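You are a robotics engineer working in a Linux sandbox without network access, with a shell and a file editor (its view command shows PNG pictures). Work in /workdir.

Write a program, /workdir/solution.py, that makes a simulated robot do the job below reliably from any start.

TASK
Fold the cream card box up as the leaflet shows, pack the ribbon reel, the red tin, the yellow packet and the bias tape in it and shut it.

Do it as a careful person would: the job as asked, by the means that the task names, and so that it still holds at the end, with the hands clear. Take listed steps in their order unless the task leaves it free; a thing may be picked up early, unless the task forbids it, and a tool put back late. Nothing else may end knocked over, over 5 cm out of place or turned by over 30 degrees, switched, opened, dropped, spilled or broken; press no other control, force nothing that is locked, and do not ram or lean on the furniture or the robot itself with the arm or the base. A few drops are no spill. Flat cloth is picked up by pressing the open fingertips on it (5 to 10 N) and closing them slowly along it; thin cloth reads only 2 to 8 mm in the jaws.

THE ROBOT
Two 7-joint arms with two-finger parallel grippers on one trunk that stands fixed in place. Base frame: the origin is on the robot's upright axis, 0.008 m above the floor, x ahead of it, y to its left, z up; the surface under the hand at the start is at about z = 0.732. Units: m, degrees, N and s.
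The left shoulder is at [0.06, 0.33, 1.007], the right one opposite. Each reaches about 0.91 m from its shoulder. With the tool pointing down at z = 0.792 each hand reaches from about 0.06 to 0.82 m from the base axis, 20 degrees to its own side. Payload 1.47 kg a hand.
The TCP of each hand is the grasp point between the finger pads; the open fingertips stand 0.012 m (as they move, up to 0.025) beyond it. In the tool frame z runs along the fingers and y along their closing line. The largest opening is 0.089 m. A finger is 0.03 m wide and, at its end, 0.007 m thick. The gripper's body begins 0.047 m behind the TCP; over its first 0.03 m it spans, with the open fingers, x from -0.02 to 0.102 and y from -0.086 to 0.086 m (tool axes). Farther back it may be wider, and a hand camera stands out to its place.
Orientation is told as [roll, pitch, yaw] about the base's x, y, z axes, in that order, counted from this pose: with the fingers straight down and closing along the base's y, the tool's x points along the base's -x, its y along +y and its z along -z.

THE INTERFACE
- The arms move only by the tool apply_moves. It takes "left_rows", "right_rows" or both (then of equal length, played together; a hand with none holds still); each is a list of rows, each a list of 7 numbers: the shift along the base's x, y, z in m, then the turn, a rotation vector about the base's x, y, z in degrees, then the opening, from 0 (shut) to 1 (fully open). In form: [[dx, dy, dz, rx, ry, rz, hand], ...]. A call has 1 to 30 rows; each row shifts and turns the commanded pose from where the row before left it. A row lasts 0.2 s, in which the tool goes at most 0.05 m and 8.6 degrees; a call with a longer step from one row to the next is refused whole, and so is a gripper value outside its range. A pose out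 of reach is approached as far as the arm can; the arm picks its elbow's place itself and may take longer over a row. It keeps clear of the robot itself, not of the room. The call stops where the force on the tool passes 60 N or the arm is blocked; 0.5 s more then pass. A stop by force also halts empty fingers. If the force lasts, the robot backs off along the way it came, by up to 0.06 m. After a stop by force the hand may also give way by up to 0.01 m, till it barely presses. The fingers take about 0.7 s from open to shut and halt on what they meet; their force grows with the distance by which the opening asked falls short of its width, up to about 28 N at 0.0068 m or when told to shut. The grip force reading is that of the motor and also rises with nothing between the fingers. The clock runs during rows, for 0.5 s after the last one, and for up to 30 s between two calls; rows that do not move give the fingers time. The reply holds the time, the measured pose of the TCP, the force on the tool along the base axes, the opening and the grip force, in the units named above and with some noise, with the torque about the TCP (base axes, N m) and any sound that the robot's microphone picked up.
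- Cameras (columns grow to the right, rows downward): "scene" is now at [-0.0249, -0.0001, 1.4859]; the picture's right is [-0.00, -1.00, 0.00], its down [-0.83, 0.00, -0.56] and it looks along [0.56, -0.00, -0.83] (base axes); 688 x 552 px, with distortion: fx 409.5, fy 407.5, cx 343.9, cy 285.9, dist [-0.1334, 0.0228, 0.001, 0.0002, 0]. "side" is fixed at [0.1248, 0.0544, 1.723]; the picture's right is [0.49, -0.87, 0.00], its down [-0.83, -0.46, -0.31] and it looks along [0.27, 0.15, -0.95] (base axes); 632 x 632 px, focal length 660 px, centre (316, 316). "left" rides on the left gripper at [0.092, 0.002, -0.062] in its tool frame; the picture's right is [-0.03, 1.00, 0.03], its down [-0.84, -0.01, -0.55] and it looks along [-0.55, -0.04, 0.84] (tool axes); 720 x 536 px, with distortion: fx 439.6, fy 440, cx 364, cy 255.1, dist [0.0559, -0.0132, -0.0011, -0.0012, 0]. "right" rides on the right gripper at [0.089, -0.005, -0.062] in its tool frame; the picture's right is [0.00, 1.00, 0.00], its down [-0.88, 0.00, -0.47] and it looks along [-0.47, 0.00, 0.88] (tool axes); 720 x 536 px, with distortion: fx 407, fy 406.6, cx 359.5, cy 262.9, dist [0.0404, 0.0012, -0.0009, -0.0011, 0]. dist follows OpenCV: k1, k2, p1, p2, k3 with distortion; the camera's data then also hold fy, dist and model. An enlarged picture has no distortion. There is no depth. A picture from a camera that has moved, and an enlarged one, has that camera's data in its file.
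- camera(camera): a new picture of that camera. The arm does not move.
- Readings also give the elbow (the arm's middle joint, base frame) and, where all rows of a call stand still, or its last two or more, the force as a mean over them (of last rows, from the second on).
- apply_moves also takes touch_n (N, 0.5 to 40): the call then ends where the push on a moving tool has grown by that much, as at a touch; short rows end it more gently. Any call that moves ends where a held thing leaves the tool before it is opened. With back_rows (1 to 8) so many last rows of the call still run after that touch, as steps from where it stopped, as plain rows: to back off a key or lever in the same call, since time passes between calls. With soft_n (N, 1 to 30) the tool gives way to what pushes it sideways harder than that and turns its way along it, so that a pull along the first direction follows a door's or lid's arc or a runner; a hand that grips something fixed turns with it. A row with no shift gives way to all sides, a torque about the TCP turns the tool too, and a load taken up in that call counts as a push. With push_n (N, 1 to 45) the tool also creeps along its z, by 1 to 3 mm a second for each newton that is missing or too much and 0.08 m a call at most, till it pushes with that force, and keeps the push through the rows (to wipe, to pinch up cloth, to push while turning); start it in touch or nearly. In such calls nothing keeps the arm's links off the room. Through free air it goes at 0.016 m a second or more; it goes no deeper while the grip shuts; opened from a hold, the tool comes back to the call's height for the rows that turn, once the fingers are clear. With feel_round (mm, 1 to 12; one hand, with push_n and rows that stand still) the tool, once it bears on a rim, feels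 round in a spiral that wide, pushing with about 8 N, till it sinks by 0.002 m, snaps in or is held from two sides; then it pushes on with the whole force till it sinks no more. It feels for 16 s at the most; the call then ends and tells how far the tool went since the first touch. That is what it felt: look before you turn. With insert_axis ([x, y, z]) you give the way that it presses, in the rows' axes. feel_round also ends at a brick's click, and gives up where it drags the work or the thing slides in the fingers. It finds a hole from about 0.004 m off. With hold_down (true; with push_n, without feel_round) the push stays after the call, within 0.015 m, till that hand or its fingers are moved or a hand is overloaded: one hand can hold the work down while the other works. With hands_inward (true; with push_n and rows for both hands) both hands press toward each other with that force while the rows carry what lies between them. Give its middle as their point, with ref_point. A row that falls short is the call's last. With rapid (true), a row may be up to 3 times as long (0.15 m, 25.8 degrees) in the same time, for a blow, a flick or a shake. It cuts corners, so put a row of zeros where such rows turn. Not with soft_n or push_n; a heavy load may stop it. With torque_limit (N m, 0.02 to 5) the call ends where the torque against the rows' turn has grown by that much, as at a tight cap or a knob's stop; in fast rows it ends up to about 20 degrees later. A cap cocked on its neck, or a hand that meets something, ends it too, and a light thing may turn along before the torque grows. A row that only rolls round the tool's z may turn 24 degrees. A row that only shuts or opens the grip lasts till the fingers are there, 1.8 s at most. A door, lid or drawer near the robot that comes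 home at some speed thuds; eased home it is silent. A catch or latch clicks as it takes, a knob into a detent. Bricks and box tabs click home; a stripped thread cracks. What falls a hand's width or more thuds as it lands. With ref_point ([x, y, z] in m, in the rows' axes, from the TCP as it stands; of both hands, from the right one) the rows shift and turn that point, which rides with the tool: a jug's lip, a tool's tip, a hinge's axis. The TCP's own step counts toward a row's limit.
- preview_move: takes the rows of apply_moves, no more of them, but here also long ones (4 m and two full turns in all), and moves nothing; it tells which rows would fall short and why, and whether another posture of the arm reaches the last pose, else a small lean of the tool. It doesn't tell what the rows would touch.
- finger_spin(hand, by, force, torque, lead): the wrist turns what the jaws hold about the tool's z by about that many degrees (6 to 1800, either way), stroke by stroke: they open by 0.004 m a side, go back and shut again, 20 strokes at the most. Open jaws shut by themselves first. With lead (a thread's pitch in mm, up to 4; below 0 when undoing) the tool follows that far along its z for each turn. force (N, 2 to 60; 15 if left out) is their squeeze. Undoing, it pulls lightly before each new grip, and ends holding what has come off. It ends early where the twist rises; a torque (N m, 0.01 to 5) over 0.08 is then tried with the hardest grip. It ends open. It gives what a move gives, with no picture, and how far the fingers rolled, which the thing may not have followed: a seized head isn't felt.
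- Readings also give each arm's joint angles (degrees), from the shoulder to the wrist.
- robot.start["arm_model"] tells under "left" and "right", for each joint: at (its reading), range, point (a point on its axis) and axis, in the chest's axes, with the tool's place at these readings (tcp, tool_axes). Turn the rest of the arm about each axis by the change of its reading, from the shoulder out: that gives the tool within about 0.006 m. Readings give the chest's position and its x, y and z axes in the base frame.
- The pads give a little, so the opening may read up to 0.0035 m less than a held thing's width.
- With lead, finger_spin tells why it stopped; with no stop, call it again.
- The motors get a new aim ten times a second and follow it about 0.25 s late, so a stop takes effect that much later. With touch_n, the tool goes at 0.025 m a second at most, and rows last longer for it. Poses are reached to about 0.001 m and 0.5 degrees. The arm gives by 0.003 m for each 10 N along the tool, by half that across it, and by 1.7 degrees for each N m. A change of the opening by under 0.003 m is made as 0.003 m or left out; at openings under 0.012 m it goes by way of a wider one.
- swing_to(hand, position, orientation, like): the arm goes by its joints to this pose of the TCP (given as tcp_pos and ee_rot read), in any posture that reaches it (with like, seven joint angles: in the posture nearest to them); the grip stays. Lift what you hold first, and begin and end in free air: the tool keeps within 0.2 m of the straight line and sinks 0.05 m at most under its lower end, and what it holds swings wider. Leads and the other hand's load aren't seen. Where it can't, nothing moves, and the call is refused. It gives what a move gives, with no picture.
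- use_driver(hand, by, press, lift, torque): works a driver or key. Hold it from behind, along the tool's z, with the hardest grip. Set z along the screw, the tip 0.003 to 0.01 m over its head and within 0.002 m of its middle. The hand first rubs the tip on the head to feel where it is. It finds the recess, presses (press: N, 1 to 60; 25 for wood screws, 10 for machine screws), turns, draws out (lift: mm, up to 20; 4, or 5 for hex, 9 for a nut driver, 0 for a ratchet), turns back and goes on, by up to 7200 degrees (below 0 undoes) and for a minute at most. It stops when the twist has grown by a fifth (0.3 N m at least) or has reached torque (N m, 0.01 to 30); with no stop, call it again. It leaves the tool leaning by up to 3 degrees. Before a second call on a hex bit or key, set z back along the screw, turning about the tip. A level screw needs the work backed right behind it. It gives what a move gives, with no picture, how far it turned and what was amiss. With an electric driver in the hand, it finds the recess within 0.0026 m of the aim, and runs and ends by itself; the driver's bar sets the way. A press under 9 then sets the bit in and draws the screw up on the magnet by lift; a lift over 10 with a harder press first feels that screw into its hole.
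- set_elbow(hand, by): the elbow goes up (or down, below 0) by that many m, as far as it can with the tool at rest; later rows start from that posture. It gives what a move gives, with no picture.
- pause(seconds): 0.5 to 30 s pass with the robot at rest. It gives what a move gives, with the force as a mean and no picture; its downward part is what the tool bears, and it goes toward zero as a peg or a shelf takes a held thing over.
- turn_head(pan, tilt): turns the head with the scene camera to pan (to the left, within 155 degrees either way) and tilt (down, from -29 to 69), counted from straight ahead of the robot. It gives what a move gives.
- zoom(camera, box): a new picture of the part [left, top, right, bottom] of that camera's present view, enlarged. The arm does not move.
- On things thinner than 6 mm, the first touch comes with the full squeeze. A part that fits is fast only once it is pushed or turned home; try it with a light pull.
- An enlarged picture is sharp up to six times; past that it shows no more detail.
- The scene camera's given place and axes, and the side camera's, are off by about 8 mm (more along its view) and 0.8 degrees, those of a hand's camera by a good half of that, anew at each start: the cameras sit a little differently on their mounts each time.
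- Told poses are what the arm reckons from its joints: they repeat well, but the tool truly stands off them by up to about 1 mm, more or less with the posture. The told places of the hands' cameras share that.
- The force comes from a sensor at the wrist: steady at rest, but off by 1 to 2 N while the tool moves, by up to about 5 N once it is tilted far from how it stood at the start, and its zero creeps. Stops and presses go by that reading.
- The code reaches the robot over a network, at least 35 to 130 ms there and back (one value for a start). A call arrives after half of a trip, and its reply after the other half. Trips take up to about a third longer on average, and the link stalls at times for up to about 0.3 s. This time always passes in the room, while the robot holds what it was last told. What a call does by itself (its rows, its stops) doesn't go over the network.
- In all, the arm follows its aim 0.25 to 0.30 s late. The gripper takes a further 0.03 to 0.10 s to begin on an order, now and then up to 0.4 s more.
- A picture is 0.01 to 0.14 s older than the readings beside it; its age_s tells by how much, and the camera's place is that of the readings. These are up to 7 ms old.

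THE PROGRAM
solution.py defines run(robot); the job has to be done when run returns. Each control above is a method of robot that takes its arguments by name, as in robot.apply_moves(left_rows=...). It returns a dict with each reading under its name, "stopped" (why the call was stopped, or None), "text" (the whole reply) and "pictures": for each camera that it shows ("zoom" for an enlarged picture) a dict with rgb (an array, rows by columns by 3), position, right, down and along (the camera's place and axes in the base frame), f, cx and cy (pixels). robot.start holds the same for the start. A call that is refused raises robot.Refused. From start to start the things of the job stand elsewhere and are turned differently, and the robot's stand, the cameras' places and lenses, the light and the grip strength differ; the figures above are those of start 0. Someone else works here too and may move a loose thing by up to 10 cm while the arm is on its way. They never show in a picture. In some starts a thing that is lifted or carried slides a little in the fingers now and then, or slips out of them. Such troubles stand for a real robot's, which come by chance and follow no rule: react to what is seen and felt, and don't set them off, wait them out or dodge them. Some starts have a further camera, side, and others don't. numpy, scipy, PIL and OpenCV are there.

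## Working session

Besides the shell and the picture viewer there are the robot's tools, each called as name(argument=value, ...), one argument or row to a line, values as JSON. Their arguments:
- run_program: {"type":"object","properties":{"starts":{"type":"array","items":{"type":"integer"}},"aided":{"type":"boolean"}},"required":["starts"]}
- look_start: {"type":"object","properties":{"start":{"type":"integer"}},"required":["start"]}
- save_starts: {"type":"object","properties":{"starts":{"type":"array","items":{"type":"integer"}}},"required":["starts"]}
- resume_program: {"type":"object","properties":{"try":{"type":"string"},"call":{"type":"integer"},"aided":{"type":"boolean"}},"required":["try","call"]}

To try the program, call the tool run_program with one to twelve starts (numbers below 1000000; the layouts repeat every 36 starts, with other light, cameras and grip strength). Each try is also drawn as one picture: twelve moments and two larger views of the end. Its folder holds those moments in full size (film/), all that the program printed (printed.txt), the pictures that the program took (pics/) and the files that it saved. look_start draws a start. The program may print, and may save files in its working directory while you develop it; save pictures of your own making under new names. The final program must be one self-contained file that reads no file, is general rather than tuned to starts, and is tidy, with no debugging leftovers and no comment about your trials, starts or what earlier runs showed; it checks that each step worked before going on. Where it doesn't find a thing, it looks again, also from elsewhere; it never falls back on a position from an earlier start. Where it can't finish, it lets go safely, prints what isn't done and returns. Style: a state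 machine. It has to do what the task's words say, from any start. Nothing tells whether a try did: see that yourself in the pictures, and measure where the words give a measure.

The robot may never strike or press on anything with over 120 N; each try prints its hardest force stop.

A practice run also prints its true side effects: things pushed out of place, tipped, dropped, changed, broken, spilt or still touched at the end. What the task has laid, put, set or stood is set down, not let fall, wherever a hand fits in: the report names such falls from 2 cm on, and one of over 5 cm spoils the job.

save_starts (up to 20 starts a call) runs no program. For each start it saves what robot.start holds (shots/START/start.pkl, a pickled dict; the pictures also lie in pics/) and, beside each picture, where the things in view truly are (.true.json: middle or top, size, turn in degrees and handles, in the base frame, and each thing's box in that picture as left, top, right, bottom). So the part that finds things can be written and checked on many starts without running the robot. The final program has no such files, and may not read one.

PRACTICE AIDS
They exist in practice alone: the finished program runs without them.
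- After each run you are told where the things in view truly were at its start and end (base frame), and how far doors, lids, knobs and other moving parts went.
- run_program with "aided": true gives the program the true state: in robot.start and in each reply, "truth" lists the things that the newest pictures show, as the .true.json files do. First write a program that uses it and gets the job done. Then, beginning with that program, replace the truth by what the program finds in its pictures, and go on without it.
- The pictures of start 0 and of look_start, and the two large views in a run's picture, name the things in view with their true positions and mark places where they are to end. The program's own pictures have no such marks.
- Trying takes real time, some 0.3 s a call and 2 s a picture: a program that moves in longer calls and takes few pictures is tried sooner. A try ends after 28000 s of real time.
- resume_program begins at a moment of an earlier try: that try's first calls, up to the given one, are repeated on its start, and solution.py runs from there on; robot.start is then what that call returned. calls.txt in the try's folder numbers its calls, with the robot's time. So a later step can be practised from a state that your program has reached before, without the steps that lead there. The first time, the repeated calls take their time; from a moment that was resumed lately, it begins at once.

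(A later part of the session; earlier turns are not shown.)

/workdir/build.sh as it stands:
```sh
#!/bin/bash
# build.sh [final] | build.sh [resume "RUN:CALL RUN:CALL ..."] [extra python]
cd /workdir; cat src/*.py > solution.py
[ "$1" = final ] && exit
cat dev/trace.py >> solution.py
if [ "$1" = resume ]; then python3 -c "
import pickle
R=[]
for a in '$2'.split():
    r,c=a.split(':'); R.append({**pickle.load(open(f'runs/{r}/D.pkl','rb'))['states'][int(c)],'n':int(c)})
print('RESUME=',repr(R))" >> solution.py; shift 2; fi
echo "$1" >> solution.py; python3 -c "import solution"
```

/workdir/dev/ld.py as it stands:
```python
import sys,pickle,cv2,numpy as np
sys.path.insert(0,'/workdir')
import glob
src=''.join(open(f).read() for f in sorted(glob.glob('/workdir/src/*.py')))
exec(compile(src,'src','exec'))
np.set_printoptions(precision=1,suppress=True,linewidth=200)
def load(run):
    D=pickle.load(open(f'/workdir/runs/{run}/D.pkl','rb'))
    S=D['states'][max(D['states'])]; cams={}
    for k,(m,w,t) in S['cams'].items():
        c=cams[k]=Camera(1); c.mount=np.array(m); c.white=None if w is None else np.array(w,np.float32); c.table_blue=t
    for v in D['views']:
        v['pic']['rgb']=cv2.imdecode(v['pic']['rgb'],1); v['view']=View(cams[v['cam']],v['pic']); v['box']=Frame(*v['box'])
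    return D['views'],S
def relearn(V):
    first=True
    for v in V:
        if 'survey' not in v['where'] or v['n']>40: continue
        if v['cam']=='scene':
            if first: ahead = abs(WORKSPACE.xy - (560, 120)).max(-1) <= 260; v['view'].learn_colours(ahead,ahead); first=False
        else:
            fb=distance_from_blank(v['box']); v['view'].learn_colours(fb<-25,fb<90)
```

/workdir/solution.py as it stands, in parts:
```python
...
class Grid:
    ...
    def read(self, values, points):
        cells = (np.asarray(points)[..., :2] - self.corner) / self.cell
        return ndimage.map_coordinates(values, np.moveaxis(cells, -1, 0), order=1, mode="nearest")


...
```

View /workdir/m.png

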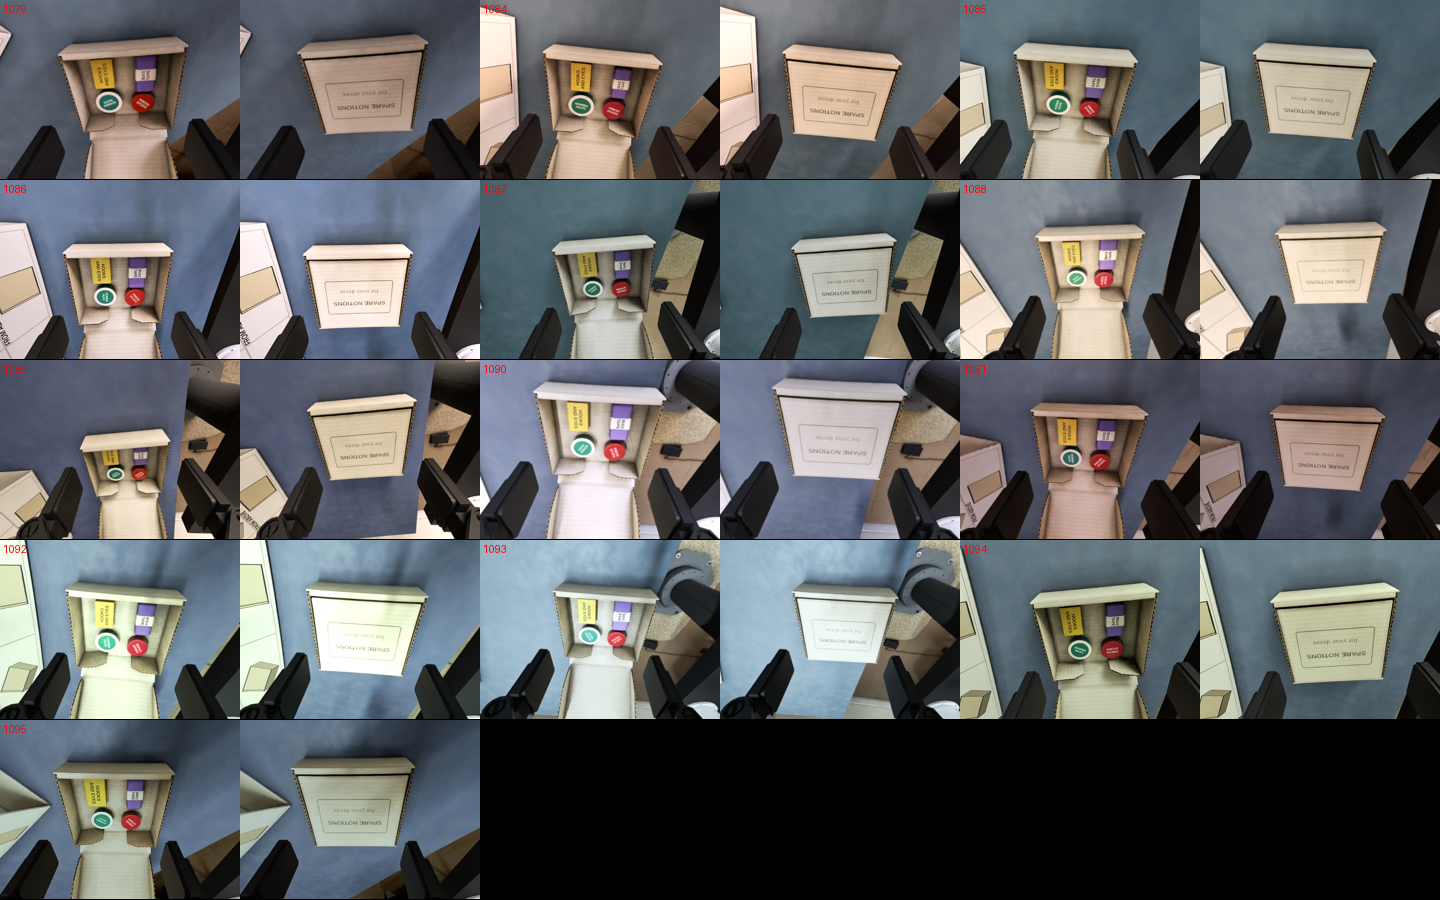

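```bash
cd /workdir && ./build.sh "
STOP='pack'
_tr=Arms.call
def _t2(self,control,**kw):
    r=_tr(self,control,**kw); t=_T.get('leaflet')
    if t and t['centre']!=_prev.get('leaf'): print('  LEAF',t['centre'],t['yaw']); _prev['leaf']=t['centre']
    if 'out of reach' in r['text']: print('  FULL',r['text'][:900].replace(chr(10),' | '))
    return r
Arms.call=_t2
"; sed -n '/    def pry/,/    def fold_ear/p' src/f_job.py
```

```text
    def pry(self, hand, pad, hinge, outward, length, angle):
        """Push a pad on a flat panel's edge, toward its crease, and swing it up by friction.

        The crease then keeps the edge high enough for a finger to get under it.
        Where the pad slips off, it pushes harder.
        """
        def at(radius, height, push=0, support=0):
            return self.against(hand, pad.at(hinge + radius * outward + height * UP),
                                push * outward + support * UP)

        def swung(a):
            bend = min(a / 15, 1) * CREASE_TORQUE / length
            return at((length - 1) * cos(a), base + (length - 1) * sin(a),
                      extra + squeeze * cos(a) + bend * sin(a), squeeze * sin(a) - bend * cos(a))

        self.travel(hand, at(length + 6, 5))
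        for squeeze, load in ((15, 36), (18, 40), (21, 44)):
            self.arms.move(hand, [at(length + 6, 0, 0, 4), at(length + 2, 0, 1, 4)], pace=3)
            self.brace(OTHER[hand], load * UP - squeeze / 2 * outward)
            extra = 0
            for _ in range(2):
                self.arms.move(hand, [at(length - 1, 0, squeeze + extra, 4)], pace=3, settle=2)
                extra += np.clip(squeeze - self.force(hand) @ outward, -5, 5)
            base = pad.where(self.arms.pose(hand))[2]
            self.arms.move(hand, [swung(a) for a in range(0, angle + 1, 4)])
            lifted = self.force(hand) @ outward > 2
            self.arms.move(hand, [at((length + 3) * cos(0.8 * angle), (length + 3) * sin(0.8 * angle)),
                                  at(length + 6, length * sin(0.4 * angle))])
            if lifted:
                return
        raise Setback("the pad slips off the card's edge")

    def fold_up(self, name, along, length, overfold=None):
        """Stand a panel up with the left hand.  An overfold (angle, force) makes it stay upright."""
        panel = PANELS[name]
        outward = heading(panel.outward)
        facing = 0 if panel.outward == 90 else 90
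        hinge = np.array([*panel.hinge, 0]) + along * heading(facing)
        pad = Tip(self.box, facing, OPEN, 3 * outward, OPEN / 2 * sin(facing - panel.outward))
        pitch = 15 * heading(facing) if overfold else UPRIGHT
        lever = length - 12

        def at(radius, height, pitched=0):
            return pad.at(hinge + radius * outward + height * UP, lean=pad.lean + pitched * pitch)

        def on_face(a, gap=0):
            return at(lever * cos(a) + 1.5 * sin(a), 1.5 + gap + lever * sin(a) - 1.5 * cos(a), 1)

        if self.bench.folds.get(name, 0) < 15:
            self.pry(LEFT, pad, hinge, outward, length, 48)
        else:
            self.travel(LEFT, at(length + 6, 15))
        self.arms.move(LEFT, [at(length + 5, length * sin(18) - 12)]
                       + [at((length - 6) * cos(a), (length - 6) * sin(a) - 10) for a in (20, 30, 40)]
                       + [at(length * cos(a) - 3, length * sin(a) - 10.5, (a - 40) / 50)
                          for a in range(50, 91, 10)], settle=2)
        if self.force(LEFT) @ outward < 1.8:
            raise Setback("the panel did not come up")
        if overfold:
            top, press = overfold
            self.arms.move(LEFT, [self.against(LEFT, on_face(a), np.interp(a, (133, top), (5, press * self.effort))
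                                               * (sin(a) * outward - cos(a) * UP))
                                  for a in (100, 110, 120, 128, *np.linspace(134, top, 4))], settle=2)
            self.arms.call("pause", seconds=SET_TIME)
            self.arms.move(LEFT, [on_face(a, 2) for a in range(top, 59, -10)])
            self.brace(RIGHT, 36 * UP)
        else:
            self.arms.move(LEFT, [at(length, 35)])

    def fold_ear(self, hand, su, sv):
```

run_program(
  starts=[1087,1095],
  aided=true,
)

```text
start 1087: the program ran to its end; ended at 540 s after 255 calls; force stops 0; side effects: none; picture: runs/144_start1087/film.png
truly, at the start (base frame, m): cream card box middle [0.411, 0.047, 0.746], turned -9.0 degrees; ribbon reel middle [0.554, -0.153, 0.754], turned 48.0 degrees; cream card box inside top [0.411, 0.049, 0.748], turned -9.0 degrees; red tin middle [0.506, -0.214, 0.753], turned 31.0 degrees; yellow packet middle [0.315, -0.202, 0.753], turned 135.0 degrees; bias tape middle [0.406, -0.251, 0.753], turned 6.0 degrees; cream card box right side middle [0.522, 0.029, 0.746], turned to -0.0 degrees (shut 90.0, open 0.0); cream card box back wall middle [0.428, 0.154, 0.746], turned to -0.0 degrees (shut 90.0, open 0.0); cream card box right back ear middle [0.539, 0.135, 0.746], turned to 0.0 degrees (shut 90.0, open 0.0); cream card box front wall middle [0.393, -0.06, 0.746], turned to -0.0 degrees (shut 90.0, open 0.0); cream card box right front ear middle [0.505, -0.077, 0.746], turned to -0.0 degrees (shut 90.0, open 0.0); cream card box wall top middle [0.389, -0.089, 0.746], turned to -0.0 degrees (shut 90.0, open 0.0); cream card box left side middle [0.299, 0.065, 0.746], turned to -0.0 degrees (shut 90.0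, open 0.0); cream card box inner wall middle [0.384, -0.118, 0.746], turned to -0.0 degrees (shut 90.0, open 0.0); cream card box left back ear middle [0.316, 0.172, 0.746], turned to 0.0 degrees (shut 90.0, open 0.0); cream card box left front ear middle [0.282, -0.041, 0.746], turned to -0.0 degrees (shut 90.0, open 0.0)
truly, at the end (base frame, m): cream card box middle [0.412, 0.041, 0.746], turned 0.0 degrees; ribbon reel middle [0.554, -0.153, 0.754], turned 48.0 degrees; cream card box inside top [0.412, 0.043, 0.748], turned 0.0 degrees; red tin middle [0.506, -0.214, 0.753], turned 31.0 degrees; yellow packet middle [0.315, -0.202, 0.753], turned 135.0 degrees; bias tape middle [0.406, -0.251, 0.753], turned 6.0 degrees; cream card box lid flap middle [0.413, 0.247, 0.927], turned to 47.5 degrees (shut 90.0, open 0.0); cream card box left lid wing middle [0.331, 0.193, 0.858], turned to 92.4 degrees (shut 90.0, open 0.0); cream card box lid middle [0.412, 0.208, 0.843], turned to 14.1 degrees (shut 90.0, open 0.0); cream card box right lid wing middle [0.494, 0.193, 0.858], turned to 91.9 degrees (shut 90.0, open 0.0); cream card box left back ear middle [0.355, 0.119, 0.773], turned to 91.4 degrees (shut 90.0, open 0.0); cream card box back wall middle [0.412, 0.143, 0.763], turned to 40.5 degrees (shut 90.0, open 0.0)
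truly, parts that move: cream card box right side turns from 90 (shut) to 0 (open) degrees: -0 at the start, -0 to 151.7 on the way, 89.9 at the end; cream card box back wall turns from 90 (shut) to 0 (open) degrees: -0 at the start, -0.3 to 40.5 on the way, 40.5 at the end; cream card box right back ear turns from 90 (shut) to 0 (open) degrees: 0 at the start, -47.3 to 172 on the way, 91.3 at the end; cream card box front wall turns from 90 (shut) to 0 (open) degrees: -0 at the start, -0.1 to 90.8 on the way, 89.5 at the end; cream card box right front ear turns from 90 (shut) to 0 (open) degrees: -0 at the start, -47.4 to 171.4 on the way, 89.6 at the end; cream card box wall top turns from 90 (shut) to 0 (open) degrees: -0 at the start, -0.5 to 87.9 on the way, 84.9 at the end; cream card box left side turns from 90 (shut) to 0 (open) degrees: -0 at the start, -0.4 to 150.5 on the way, 90.2 at the end; cream card box inner wall turns from 90 (shut) to 0 (open) degrees: -0 at the start, -0 to 124.8 on the way, 94.3 at the end

start 1095: the program ran to its end; ended at 618 s after 273 calls; force stops 0; side effects: none; picture: runs/144_start1095/film.png
truly, at the start (base frame, m): cream card box middle [0.582, 0.198, 0.732], turned -53.0 degrees; ribbon reel middle [0.544, -0.199, 0.74], turned 164.0 degrees; cream card box inside top [0.584, 0.199, 0.733], turned -53.0 degrees; red tin middle [0.499, -0.072, 0.739], turned -31.0 degrees; yellow packet middle [0.357, -0.051, 0.739], turned 69.0 degrees; bias tape middle [0.399, -0.133, 0.739], turned -180.0 degrees; cream card box left front ear middle [0.428, 0.223, 0.732], turned to -0.0 degrees (shut 90.0, open 0.0); cream card box wall top middle [0.472, 0.115, 0.732], turned to -0.0 degrees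 (shut 90.0, open 0.0); cream card box front wall middle [0.496, 0.133, 0.732], turned to -0.0 degrees (shut 90.0, open 0.0); cream card box inner wall middle [0.449, 0.097, 0.732], turned to -0.0 degrees (shut 90.0, open 0.0); cream card box left side middle [0.514, 0.288, 0.732], turned to -0.0 degrees (shut 90.0, open 0.0); cream card box right front ear middle [0.565, 0.043, 0.732], turned to -0.0 degrees (shut 90.0, open 0.0); cream card box left back ear middle [0.6, 0.353, 0.732], turned to 0.0 degrees (shut 90.0, open 0.0); cream card box right side middle [0.651, 0.108, 0.732], turned to -0.0 degrees (shut 90.0, open 0.0); cream card box back wall middle [0.669, 0.263, 0.732], turned to -0.0 degrees (shut 90.0, open 0.0); cream card box right back ear middle [0.736, 0.173, 0.732], turned to 0.0 degrees (shut 90.0, open 0.0)
truly, at the end (base frame, m): cream card box middle [0.524, -0.007, 0.732], turned 10.0 degrees; ribbon reel middle [0.544, -0.199, 0.74], turned 164.0 degrees; cream card box inside top [0.524, -0.005, 0.733], turned 10.0 degrees; red tin middle [0.466, -0.216, 0.739], turned -31.0 degrees; yellow packet middle [0.357, -0.051, 0.739], turned 69.0 degrees; bias tape middle [0.399, -0.133, 0.739], turned -180.0 degrees; cream card box lid flap middle [0.488, 0.196, 0.913], turned to 47.8 degrees (shut 90.0, open 0.0); cream card box left lid wing middle [0.418, 0.128, 0.843], turned to 92.4 degrees (shut 90.0, open 0.0); cream card box lid middle [0.495, 0.157, 0.829], turned to 14.3 degrees (shut 90.0, open 0.0)
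truly, parts that move: cream card box left front ear turns from 90 (shut) to 0 (open) degrees: -0 at the start, -27.9 to 172 on the way, 89.6 at the end; cream card box wall top turns from 90 (shut) to 0 (open) degrees: -0 at the start, -0 to 88.7 on the way, 87.1 at the end; cream card box front wall turns from 90 (shut) to 0 (open) degrees: -0 at the start, -0 to 90.6 on the way, 89.5 at the end; cream card box inner wall turns from 90 (shut) to 0 (open) degrees: -0 at the start, -0 to 110.9 on the way, 92.2 at the end; cream card box left side turns from 90 (shut) to 0 (open) degrees: -0 at the start, -0 to 146.7 on the way, 89.1 at the end; cream card box right front ear turns from 90 (shut) to 0 (open) degrees: -0 at the start, -52.8 to 172 on the way, 89.6 at the end; cream card box left back ear turns from 90 (shut) to 0 (open) degrees: 0 at the start, -27.9 to 172 on the way, 90.6 at the end; cream card box right side turns from 90 (shut) to 0 (open) degrees: -0 at the start, -0 to 153.3 on the way, 90.3 at the end
```

```bash
cd /workdir && cp bak/final_v4.py solution.py; for s in 1087 1095; do echo "--- $s"; grep -n "choose_place\|Setback\|LEAF\|FULL\|Traceback" runs/144_start$s/log.txt | cut -c1-420; done
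```

```text
--- 1087
29:  # choose_place 410,50,745,0
30:  # choose_place 410,50,745,0
194:  # choose_place 410,40,745,0
--- 1095
29:  # choose_place 550,120,730,-10
30:  # choose_place 540,-50,730,5
34:  LEAF [0.891, 0.071, 0.863] -132.0
212:  # choose_place 520,-10,730,10
```

```bash
cd /workdir && md5sum solution.py bak/final_v4.py && python3 dev/leafmove.py '144_*' && python3 - <<'E'
import glob,cv2,numpy as np
F=sorted(glob.glob('/workdir/runs/143_start1095/pics/*_scene.png')); print(F[1:])
a,b=[cv2.imread(f)[60:400,200:560] for f in (F[1],F[-1])]
ga,gb=[cv2.cvtColor(x,cv2.COLOR_BGR2GRAY).astype(float) for x in (a,b)]; gb*=np.median(ga)/np.median(gb)
d=np.clip(128+2*(gb-ga),0,255).astype(np.uint8)
cv2.imwrite('/workdir/m.png',np.hstack([a,b,cv2.cvtColor(d,cv2.COLOR_GRAY2BGR)]))
E
```

```text
35482d41d3f027cb1d14433d0a4b9ddf  solution.py
35482d41d3f027cb1d14433d0a4b9ddf  bak/final_v4.py
1087:0.2 1095:3.6
['/workdir/runs/143_start1095/pics/004_scene.png', '/workdir/runs/143_start1095/pics/313_scene.png']
```

View /workdir/m.png

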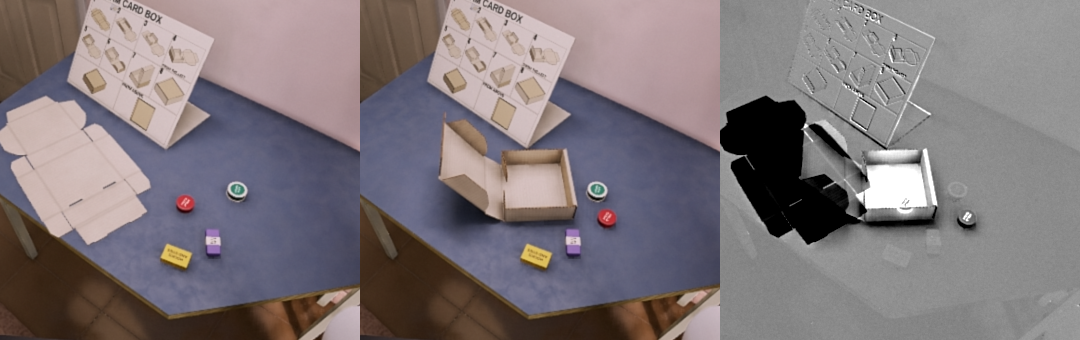

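```bash
cd /workdir && md5sum solution.py bak/final_v4.py && wc -l solution.py && python3 -c "import ast;ast.parse(open('solution.py').read());print('parses')" && grep -n "open(\|truth\|imwrite\|pickle" solution.py | head
```

```text
35482d41d3f027cb1d14433d0a4b9ddf  solution.py
35482d41d3f027cb1d14433d0a4b9ddf  bak/final_v4.py
1680 solution.py
parses
```

run_program(
  starts=[1096,1097,1098,1099,1100,1101,1102,1103,1104,1105,1106,1107],
)

```text
start 1096: the program ran to its end; ended at 810 s after 396 calls; force stops 0; side effects: none; picture: runs/145_start1096/film.png
truly, at the start (base frame, m): cream card box middle [0.6, 0.146, 0.744], turned -1.0 degrees; ribbon reel middle [0.738, -0.099, 0.752], turned -32.0 degrees; cream card box inside top [0.6, 0.147, 0.745], turned -1.0 degrees; red tin middle [0.524, -0.112, 0.751], turned 117.0 degrees; yellow packet middle [0.632, -0.101, 0.75], turned -152.0 degrees; bias tape middle [0.817, -0.009, 0.752], turned -76.0 degrees; cream card box left side middle [0.487, 0.148, 0.744], turned to -0.0 degrees (shut 90.0, open 0.0); cream card box left back ear middle [0.489, 0.256, 0.744], turned to 0.0 degrees (shut 90.0, open 0.0); cream card box left front ear middle [0.484, 0.041, 0.744], turned to -0.0 degrees (shut 90.0, open 0.0); cream card box inner wall middle [0.596, -0.022, 0.744], turned to -0.0 degrees (shut 90.0, open 0.0); cream card box back wall middle [0.602, 0.254, 0.744], turned to -0.0 degrees (shut 90.0, open 0.0); cream card box wall top middle [0.597, 0.008, 0.744], turned to -0.0 degrees (shut 90.0, open 0.0); cream card box front wall middle [0.597, 0.037, 0.744], turned to -0.0 degrees (shut 90.0, open 0.0); cream card box left lid wing middle [0.502, 0.363, 0.744],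 turned to 0.0 degrees (shut 90.0, open 0.0); cream card box lid middle [0.605, 0.357, 0.744], turned to 0.0 degrees (shut 90.0, open 0.0); cream card box right side middle [0.713, 0.143, 0.744], turned to -0.0 degrees (shut 90.0, open 0.0)
truly, at the end (base frame, m): cream card box middle [0.546, -0.055, 0.744], turned 4.0 degrees; ribbon reel middle [0.574, -0.022, 0.755], turned -28.0 degrees; cream card box inside top [0.546, -0.053, 0.745], turned 4.0 degrees; red tin middle [0.506, -0.018, 0.754], turned 105.0 degrees; yellow packet middle [0.584, -0.084, 0.753], turned -86.0 degrees; bias tape middle [0.507, -0.084, 0.755], turned -86.0 degrees
truly, parts that move: cream card box left side turns from 90 (shut) to 0 (open) degrees: -0 at the start, -0.3 to 146.7 on the way, 89.7 at the end; cream card box left back ear turns from 90 (shut) to 0 (open) degrees: 0 at the start, -27.9 to 172 on the way, 89.4 at the end; cream card box left front ear turns from 90 (shut) to 0 (open) degrees: -0 at the start, -27.9 to 172 on the way, 89.6 at the end; cream card box inner wall turns from 90 (shut) to 0 (open) degrees: -0 at the start, -0 to 131 on the way, 94.4 at the end; cream card box back wall turns from 90 (shut) to 0 (open) degrees: -0 at the start, -0.1 to 90.5 on the way, 87.1 at the end; cream card box wall top turns from 90 (shut) to 0 (open) degrees: -0 at the start, -0 to 88.1 on the way, 84.8 at the end; cream card box front wall turns from 90 (shut) to 0 (open) degrees: -0 at the start, -0 to 90.6 on the way, 89.5 at the end; cream card box left lid wing turns from 90 (shut) to 0 (open) degrees: 0 at the start, 0 to 152.5 on the way, 90.2 at the end
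The box is folded, packed and shut.

start 1097: the program ran to its end; ended at 825 s after 389 calls; force stops 0; side effects: none; picture: runs/145_start1097/film.png
truly, at the start (base frame, m): cream card box middle [0.554, 0.186, 0.734], turned -35.0 degrees; ribbon reel middle [0.333, -0.005, 0.742], turned -14.0 degrees; cream card box inside top [0.555, 0.188, 0.735], turned -35.0 degrees; red tin middle [0.5, -0.202, 0.742], turned -4.0 degrees; yellow packet middle [0.421, -0.118, 0.74], turned 154.0 degrees; bias tape middle [0.569, -0.137, 0.741], turned -57.0 degrees; cream card box left side middle [0.461, 0.251, 0.734], turned to -0.0 degrees (shut 90.0, open 0.0); cream card box left back ear middle [0.523, 0.339, 0.734], turned to 0.0 degrees (shut 90.0, open 0.0); cream card box left front ear middle [0.4, 0.163, 0.734], turned to -0.0 degrees (shut 90.0, open 0.0); cream card box back wall middle [0.616, 0.275, 0.734], turned to -0.0 degrees (shut 90.0, open 0.0); cream card box front wall middle [0.492, 0.098, 0.734], turned to -0.0 degrees (shut 90.0, open 0.0); cream card box wall top middle [0.475, 0.073, 0.734], turned to -0.0 degrees (shut 90.0, open 0.0); cream card box left lid wing middle [0.593, 0.421, 0.734], turned to 0.0 degrees (shut 90.0, open 0.0); cream card box inner wall middle [0.458, 0.049, 0.734], turned to -0.0 degrees (shut 90.0, open 0.0); cream card box lid middle [0.675, 0.359, 0.734], turned to 0.0 degrees (shut 90.0, open 0.0); cream card box right side middle [0.647, 0.121, 0.734], turned to -0.0 degrees (shut 90.0, open 0.0)
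truly, at the end (base frame, m): cream card box middle [0.451, 0.013, 0.734], turned -11.0 degrees; ribbon reel middle [0.489, 0.036, 0.745], turned -85.0 degrees; cream card box inside top [0.451, 0.014, 0.735], turned -11.0 degrees; red tin middle [0.424, 0.054, 0.745], turned -29.0 degrees; yellow packet middle [0.482, -0.028, 0.743], turned 80.0 degrees; bias tape middle [0.407, -0.007, 0.744], turned -100.0 degrees
truly, parts that move: cream card box left side turns from 90 (shut) to 0 (open) degrees: -0 at the start, -0 to 148.1 on the way, 89.5 at the end; cream card box left back ear turns from 90 (shut) to 0 (open) degrees: 0 at the start, -33.2 to 172 on the way, 89.4 at the end; cream card box left front ear turns from 90 (shut) to 0 (open) degrees: -0 at the start, -33.3 to 172 on the way, 89.6 at the end; cream card box back wall turns from 90 (shut) to 0 (open) degrees: -0 at the start, -0.1 to 90.5 on the way, 87.2 at the end; cream card box front wall turns from 90 (shut) to 0 (open) degrees: -0 at the start, -0 to 90.6 on the way, 89.5 at the end; cream card box wall top turns from 90 (shut) to 0 (open) degrees: -0 at the start, -0.4 to 84.7 on the way, 81 at the end; cream card box left lid wing turns from 90 (shut) to 0 (open) degrees: 0 at the start, 0 to 156.4 on the way, 92.1 at the end; cream card box inner wall turns from 90 (shut) to 0 (open) degrees: -0 at the start, -0 to 125.3 on the way, 98.2 at the end
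Setback in shutting the lid: the holding hand is not on the box.
The box is folded, packed and shut.

start 1098: the program ran to its end; ended at 837 s after 400 calls; force stops 0; side effects: none; picture: runs/145_start1098/film.png
truly, at the start (base frame, m): cream card box middle [0.6, 0.151, 0.742], turned -55.0 degrees; ribbon reel middle [0.377, -0.12, 0.751], turned 32.0 degrees; cream card box inside top [0.602, 0.152, 0.744], turned -55.0 degrees; red tin middle [0.389, -0.033, 0.75], turned 97.0 degrees; yellow packet middle [0.511, -0.064, 0.749], turned 126.0 degrees; bias tape middle [0.501, -0.171, 0.75], turned -145.0 degrees; cream card box left front ear middle [0.447, 0.181, 0.742], turned to -0.0 degrees (shut 90.0, open 0.0); cream card box left side middle [0.535, 0.243, 0.742], turned to -0.0 degrees (shut 90.0, open 0.0); cream card box front wall middle [0.512, 0.088, 0.742], turned to -0.0 degrees (shut 90.0, open 0.0); cream card box wall top middle [0.488, 0.071, 0.742], turned to -0.0 degrees (shut 90.0, open 0.0); cream card box inner wall middle [0.464, 0.054, 0.742], turned to -0.0 degrees (shut 90.0, open 0.0); cream card box left back ear middle [0.622, 0.305, 0.742], turned to 0.0 degrees (shut 90.0, open 0.0); cream card box right front ear middle [0.578, -0.003, 0.742], turned to -0.0 degrees (shut 90.0, open 0.0); cream card box back wall middle [0.688, 0.214, 0.742], turned to -0.0 degrees (shut 90.0, open 0.0); cream card box right side middle [0.666, 0.059, 0.742], turned to -0.0 degrees (shut 90.0, open 0.0)
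truly, at the end (base frame, m): cream card box middle [0.53, -0.024, 0.742], turned 6.0 degrees; ribbon reel middle [0.558, 0.009, 0.754], turned 7.0 degrees; cream card box inside top [0.53, -0.022, 0.744], turned 6.0 degrees; red tin middle [0.491, 0.01, 0.753], turned 88.0 degrees; yellow packet middle [0.569, -0.051, 0.752], turned 96.0 degrees; bias tape middle [0.495, -0.053, 0.753], turned -84.0 degrees
truly, parts that move: cream card box left front ear turns from 90 (shut) to 0 (open) degrees: -0 at the start, -17.6 to 172 on the way, 89.6 at the end; cream card box left side turns from 90 (shut) to 0 (open) degrees: -0 at the start, -0 to 142.5 on the way, 89.5 at the end; cream card box front wall turns from 90 (shut) to 0 (open) degrees: -0 at the start, -0 to 90.6 on the way, 89.5 at the end; cream card box wall top turns from 90 (shut) to 0 (open) degrees: -0 at the start, -0 to 86.2 on the way, 83.1 at the end; cream card box inner wall turns from 90 (shut) to 0 (open) degrees: -0 at the start, -0 to 121.2 on the way, 96 at the end; cream card box left back ear turns from 90 (shut) to 0 (open) degrees: 0 at the start, -17.6 to 171.8 on the way, 89.7 at the end; cream card box right front ear turns from 90 (shut) to 0 (open) degrees: -0 at the start, -39.2 to 172 on the way, 89.6 at the end; cream card box back wall turns from 90 (shut) to 0 (open) degrees: -0 at the start, -0.1 to 90.5 on the way, 87.3 at the end
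The box is folded, packed and shut.

start 1099: the program ran to its end; ended at 697 s after 338 calls; force stops 0; side effects: none; picture: runs/145_start1099/film.png
truly, at the start (base frame, m): cream card box middle [0.439, 0.161, 0.742], turned 6.0 degrees; ribbon reel middle [0.43, -0.151, 0.751], turned 91.0 degrees; cream card box inside top [0.439, 0.163, 0.744], turned 6.0 degrees; red tin middle [0.376, -0.062, 0.75], turned -77.0 degrees; yellow packet middle [0.511, -0.095, 0.75], turned -133.0 degrees; bias tape middle [0.622, -0.059, 0.75], turned -65.0 degrees; cream card box back wall middle [0.428, 0.269, 0.742], turned to -0.0 degrees (shut 90.0, open 0.0); cream card box left side middle [0.327, 0.15, 0.742], turned to -0.0 degrees (shut 90.0, open 0.0); cream card box left back ear middle [0.316, 0.257, 0.742], turned to 0.0 degrees (shut 90.0, open 0.0); cream card box right side middle [0.552, 0.173, 0.742], turned to -0.0 degrees (shut 90.0, open 0.0); cream card box right back ear middle [0.541, 0.28, 0.742], turned to 0.0 degrees (shut 90.0, open 0.0); cream card box front wall middle [0.451, 0.053, 0.742], turned to -0.0 degrees (shut 90.0, open 0.0); cream card box lid middle [0.418, 0.371, 0.742], turned to 0.0 degrees (shut 90.0, open 0.0); cream card box left front ear middle [0.338, 0.043, 0.742], turned to -0.0 degrees (shut 90.0, open 0.0); cream card box left lid wing middle [0.316, 0.364, 0.742], turned to 0.0 degrees (shut 90.0, open 0.0); cream card box wall top middle [0.454, 0.024, 0.742], turned to -0.0 degrees (shut 90.0, open 0.0)
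truly, at the end (base frame, m): cream card box middle [0.462, 0.054, 0.742], turned 16.0 degrees; ribbon reel middle [0.483, 0.091, 0.754], turned 77.0 degrees; cream card box inside top [0.462, 0.056, 0.744], turned 16.0 degrees; red tin middle [0.417, 0.08, 0.753], turned -105.0 degrees; yellow packet middle [0.507, 0.034, 0.753], turned 106.0 degrees; bias tape middle [0.432, 0.016, 0.753], turned -74.0 degrees; cream card box left back ear middle [0.386, 0.114, 0.769], turned to 89.5 degrees (shut 90.0, open 0.0); cream card box back wall middle [0.44, 0.134, 0.769], turned to 87.7 degrees (shut 90.0, open 0.0)
truly, parts that move: cream card box back wall turns from 90 (shut) to 0 (open) degrees: -0 at the start, -0.1 to 90.5 on the way, 87.7 at the end; cream card box left side turns from 90 (shut) to 0 (open) degrees: -0 at the start, -0 to 149.5 on the way, 90 at the end; cream card box left back ear turns from 90 (shut) to 0 (open) degrees: 0 at the start, -39.1 to 172 on the way, 89.5 at the end; cream card box right side turns from 90 (shut) to 0 (open) degrees: -0 at the start, -0 to 149.8 on the way, 90 at the end; cream card box right back ear turns from 90 (shut) to 0 (open) degrees: 0 at the start, -40.2 to 172 on the way, 89.4 at the end; cream card box front wall turns from 90 (shut) to 0 (open) degrees: -0 at the start, -0 to 90.6 on the way, 89.5 at the end; cream card box lid turns from 90 (shut) to 0 (open) degrees: 0 at the start, 0 to 93 on the way, 93 at the end; cream card box left front ear turns from 90 (shut) to 0 (open) degrees: -0 at the start, -39.2 to 172 on the way, 89.6 at the end
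The box is folded, packed and shut.

start 1100: the program ran to its end; ended at 770 s after 365 calls; force stops 0; side effects: none; picture: runs/145_start1100/film.png
truly, at the start (base frame, m): cream card box middle [0.55, 0.173, 0.745], turned -7.0 degrees; ribbon reel middle [0.604, -0.174, 0.753], turned 110.0 degrees; cream card box inside top [0.55, 0.174, 0.746], turned -7.0 degrees; red tin middle [0.394, 0.034, 0.753], turned 7.0 degrees; yellow packet middle [0.524, -0.072, 0.752], turned -93.0 degrees; bias tape middle [0.42, -0.171, 0.752], turned -68.0 degrees; cream card box left side middle [0.438, 0.186, 0.745], turned to -0.0 degrees (shut 90.0, open 0.0); cream card box left back ear middle [0.451, 0.293, 0.745], turned to 0.0 degrees (shut 90.0, open 0.0); cream card box left front ear middle [0.425, 0.079, 0.745], turned to -0.0 degrees (shut 90.0, open 0.0); cream card box back wall middle [0.563, 0.28, 0.745], turned to -0.0 degrees (shut 90.0, open 0.0); cream card box front wall middle [0.537, 0.065, 0.745], turned to -0.0 degrees (shut 90.0, open 0.0); cream card box wall top middle [0.534, 0.035, 0.745], turned to -0.0 degrees (shut 90.0, open 0.0); cream card box left lid wing middle [0.474, 0.398, 0.745], turned to 0.0 degrees (shut 90.0, open 0.0); cream card box inner wall middle [0.53, 0.006, 0.745], turned to -0.0 degrees (shut 90.0, open 0.0); cream card box lid middle [0.575, 0.382, 0.745], turned to 0.0 degrees (shut 90.0, open 0.0); cream card box right side middle [0.662, 0.159, 0.745], turned to -0.0 degrees (shut 90.0, open 0.0)
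truly, at the end (base frame, m): cream card box middle [0.439, 0.041, 0.745], turned 5.0 degrees; ribbon reel middle [0.469, 0.077, 0.756], turned 101.0 degrees; cream card box inside top [0.439, 0.042, 0.746], turned 5.0 degrees; red tin middle [0.402, 0.077, 0.756], turned -6.0 degrees; yellow packet middle [0.48, 0.013, 0.755], turned -85.0 degrees; bias tape middle [0.404, 0.013, 0.755], turned -85.0 degrees; cream card box left back ear middle [0.376, 0.114, 0.771], turned to 89.5 degrees (shut 90.0, open 0.0)
truly, parts that move: cream card box left side turns from 90 (shut) to 0 (open) degrees: -0 at the start, -0 to 149.9 on the way, 90.1 at the end; cream card box left back ear turns from 90 (shut) to 0 (open) degrees: 0 at the start, -41 to 170.5 on the way, 89.5 at the end; cream card box left front ear turns from 90 (shut) to 0 (open) degrees: -0 at the start, -41.1 to 171.5 on the way, 89.6 at the end; cream card box back wall turns from 90 (shut) to 0 (open) degrees: -0 at the start, -0.1 to 90.5 on the way, 87 at the end; cream card box front wall turns from 90 (shut) to 0 (open) degrees: -0 at the start, -0 to 90.7 on the way, 89.5 at the end; cream card box wall top turns from 90 (shut) to 0 (open) degrees: -0 at the start, -0 to 85.5 on the way, 82.8 at the end; cream card box left lid wing turns from 90 (shut) to 0 (open) degrees: 0 at the start, 0 to 156.3 on the way, 90.7 at the end; cream card box inner wall turns from 90 (shut) to 0 (open) degrees: -0 at the start, -0 to 134.2 on the way, 96.4 at the end
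The box is folded, packed and shut.

start 1101: the program ran to its end; ended at 191 s after 151 calls; force stops 0; side effects: none; picture: runs/145_start1101/film.png
truly, at the start (base frame, m): cream card box middle [0.576, 0.167, 0.738], turned 8.0 degrees; ribbon reel middle [0.377, -0.109, 0.746], turned -82.0 degrees; cream card box inside top [0.576, 0.168, 0.74], turned 8.0 degrees; red tin middle [0.591, -0.174, 0.745], turned -18.0 degrees; yellow packet middle [0.375, 0.031, 0.744], turned -92.0 degrees; bias tape middle [0.446, -0.031, 0.746], turned 94.0 degrees; cream card box left back ear middle [0.45, 0.258, 0.738], turned to 0.0 degrees (shut 90.0, open 0.0); cream card box back wall middle [0.562, 0.274, 0.738], turned to -0.0 degrees (shut 90.0, open 0.0); cream card box left side middle [0.464, 0.152, 0.738], turned to -0.0 degrees (shut 90.0, open 0.0); cream card box left lid wing middle [0.446, 0.366, 0.738], turned to 0.0 degrees (shut 90.0, open 0.0); cream card box lid middle [0.548, 0.376, 0.738], turned to -0.0 degrees (shut 90.0, open 0.0); cream card box right back ear middle [0.674, 0.288, 0.738], turned to 0.0 degrees (shut 90.0, open 0.0); cream card box left front ear middle [0.478, 0.045, 0.738], turned to -0.0 degrees (shut 90.0, open 0.0); cream card box right lid wing middle [0.649, 0.393, 0.738], turned to 0.0 degrees (shut 90.0, open 0.0); cream card box lid flap middle [0.535, 0.473, 0.738], turned to 0.0 degrees (shut 90.0, open 0.0); cream card box front wall middle [0.591, 0.059, 0.738], turned to -0.0 degrees (shut 90.0, open 0.0)
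truly, at the end (base frame, m): cream card box middle [0.576, 0.167, 0.738], turned 8.0 degrees; ribbon reel middle [0.377, -0.109, 0.746], turned -82.0 degrees; cream card box inside top [0.576, 0.168, 0.74], turned 8.0 degrees; red tin middle [0.591, -0.174, 0.745], turned -18.0 degrees; yellow packet middle [0.375, 0.031, 0.744], turned -92.0 degrees; bias tape middle [0.446, -0.031, 0.746], turned 94.0 degrees; cream card box left lid wing middle [0.446, 0.366, 0.738], turned to -0.0 degrees (shut 90.0, open 0.0); cream card box lid flap middle [0.535, 0.473, 0.738], turned to 0.0 degrees (shut 90.0, open 0.0); cream card box left back ear middle [0.45, 0.258, 0.738], turned to 0.0 degrees (shut 90.0, open 0.0); cream card box lid middle [0.548, 0.376, 0.738], turned to -0.0 degrees (shut 90.0, open 0.0)
truly, parts that move: cream card box left back ear turns from 90 (shut) to 0 (open) degrees: 0 at the start, 0 to 0 on the way, 0 at the end; cream card box back wall turns from 90 (shut) to 0 (open) degrees: -0 at the start, -0 to -0 on the way, 0 at the end; cream card box left side turns from 90 (shut) to 0 (open) degrees: -0 at the start, -0 to -0 on the way, 0 at the end; cream card box left lid wing turns from 90 (shut) to 0 (open) degrees: 0 at the start, 0 to 0 on the way, -0 at the end; cream card box lid turns from 90 (shut) to 0 (open) degrees: -0 at the start, -0 to -0 on the way, -0 at the end; cream card box right back ear turns from 90 (shut) to 0 (open) degrees: 0 at the start, 0 to 0 on the way, 0 at the end; cream card box left front ear turns from 90 (shut) to 0 (open) degrees: -0 at the start, -0 to -0 on the way, -0 at the end; cream card box right lid wing turns from 90 (shut) to 0 (open) degrees: 0 at the start, 0 to 0 on the way, -0 at the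 end
Setback in finding the blank and the items: cannot see the ribbon reel.
Setback in laying the blank within reach: cannot see the yellow packet.
Setback in laying the blank within reach: cannot see the yellow packet.
Setback in laying the blank within reach: cannot see the yellow packet.
Setback in laying the blank within reach: cannot see the yellow packet.
Setback in laying the blank within reach: cannot see the yellow packet.
Not done: laying the blank within reach; folding up the sides; folding in the back ears; folding in the front ears; folding up the front wall; rolling the inner wall into its slots; bringing the lid within reach; folding up the lid's wings; folding up the lid's flap; folding up the back wall and the lid; packing the items; shutting the lid.

start 1102: the program ran to its end; ended at 764 s after 362 calls; force stops 0; side effects: none; picture: runs/145_start1102/film.png
truly, at the start (base frame, m): cream card box middle [0.445, 0.124, 0.734], turned -7.0 degrees; ribbon reel middle [0.332, -0.173, 0.742], turned -69.0 degrees; cream card box inside top [0.445, 0.126, 0.736], turned -7.0 degrees; red tin middle [0.593, -0.119, 0.741], turned 35.0 degrees; yellow packet middle [0.392, -0.145, 0.741], turned -53.0 degrees; bias tape middle [0.491, -0.148, 0.741], turned -74.0 degrees; cream card box back wall middle [0.457, 0.231, 0.734], turned to -0.0 degrees (shut 90.0, open 0.0); cream card box left side middle [0.332, 0.137, 0.734], turned to -0.0 degrees (shut 90.0, open 0.0); cream card box right side middle [0.557, 0.111, 0.734], turned to -0.0 degrees (shut 90.0, open 0.0); cream card box front wall middle [0.432, 0.016, 0.734], turned to -0.0 degrees (shut 90.0, open 0.0); cream card box left back ear middle [0.345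, 0.244, 0.734], turned to 0.0 degrees (shut 90.0, open 0.0); cream card box right back ear middle [0.569, 0.218, 0.734], turned to 0.0 degrees (shut 90.0, open 0.0); cream card box wall top middle [0.429, -0.013, 0.734], turned to -0.0 degrees (shut 90.0, open 0.0); cream card box left front ear middle [0.32, 0.03, 0.734], turned to -0.0 degrees (shut 90.0, open 0.0); cream card box right front ear middle [0.545, 0.004, 0.734], turned to -0.0 degrees (shut 90.0, open 0.0); cream card box inner wall middle [0.426, -0.043, 0.734], turned to -0.0 degrees (shut 90.0, open 0.0)
truly, at the end (base frame, m): cream card box middle [0.431, 0.046, 0.734], turned 1.0 degrees; ribbon reel middle [0.462, 0.082, 0.745], turned -144.0 degrees; cream card box inside top [0.431, 0.048, 0.736], turned 1.0 degrees; red tin middle [0.395, 0.087, 0.744], turned 21.0 degrees; yellow packet middle [0.465, 0.022, 0.744], turned -89.0 degrees; bias tape middle [0.393, 0.022, 0.744], turned -89.0 degrees; cream card box left back ear middle [0.372, 0.124, 0.761], turned to 89.9 degrees (shut 90.0, open 0.0)
truly, parts that move: cream card box back wall turns from 90 (shut) to 0 (open) degrees: -0 at the start, -0.1 to 90.5 on the way, 87.3 at the end; cream card box left side turns from 90 (shut) to 0 (open) degrees: -0 at the start, -0 to 146.1 on the way, 89.3 at the end; cream card box right side turns from 90 (shut) to 0 (open) degrees: -0 at the start, -0 to 150.8 on the way, 90.4 at the end; cream card box front wall turns from 90 (shut) to 0 (open) degrees: -0 at the start, -0 to 90.8 on the way, 89.5 at the end; cream card box left back ear turns from 90 (shut) to 0 (open) degrees: 0 at the start, -27.4 to 172 on the way, 89.9 at the end; cream card box right back ear turns from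 90 (shut) to 0 (open) degrees: 0 at the start, -44 to 172 on the way, 90.6 at the end; cream card box wall top turns from 90 (shut) to 0 (open) degrees: -0 at the start, -0 to 84.6 on the way, 81.8 at the end; cream card box left front ear turns from 90 (shut) to 0 (open) degrees: -0 at the start, -27.5 to 172 on the way, 89.6 at the end
Setback in packing the items: the move was stopped: stopped in row 10 (right hand): the held thing left the tool; the commanded pose is now the measured one.
The box is folded, packed and shut.

start 1103: the program ran to its end; ended at 799 s after 366 calls; force stops 0; side effects: none; picture: runs/145_start1103/film.png
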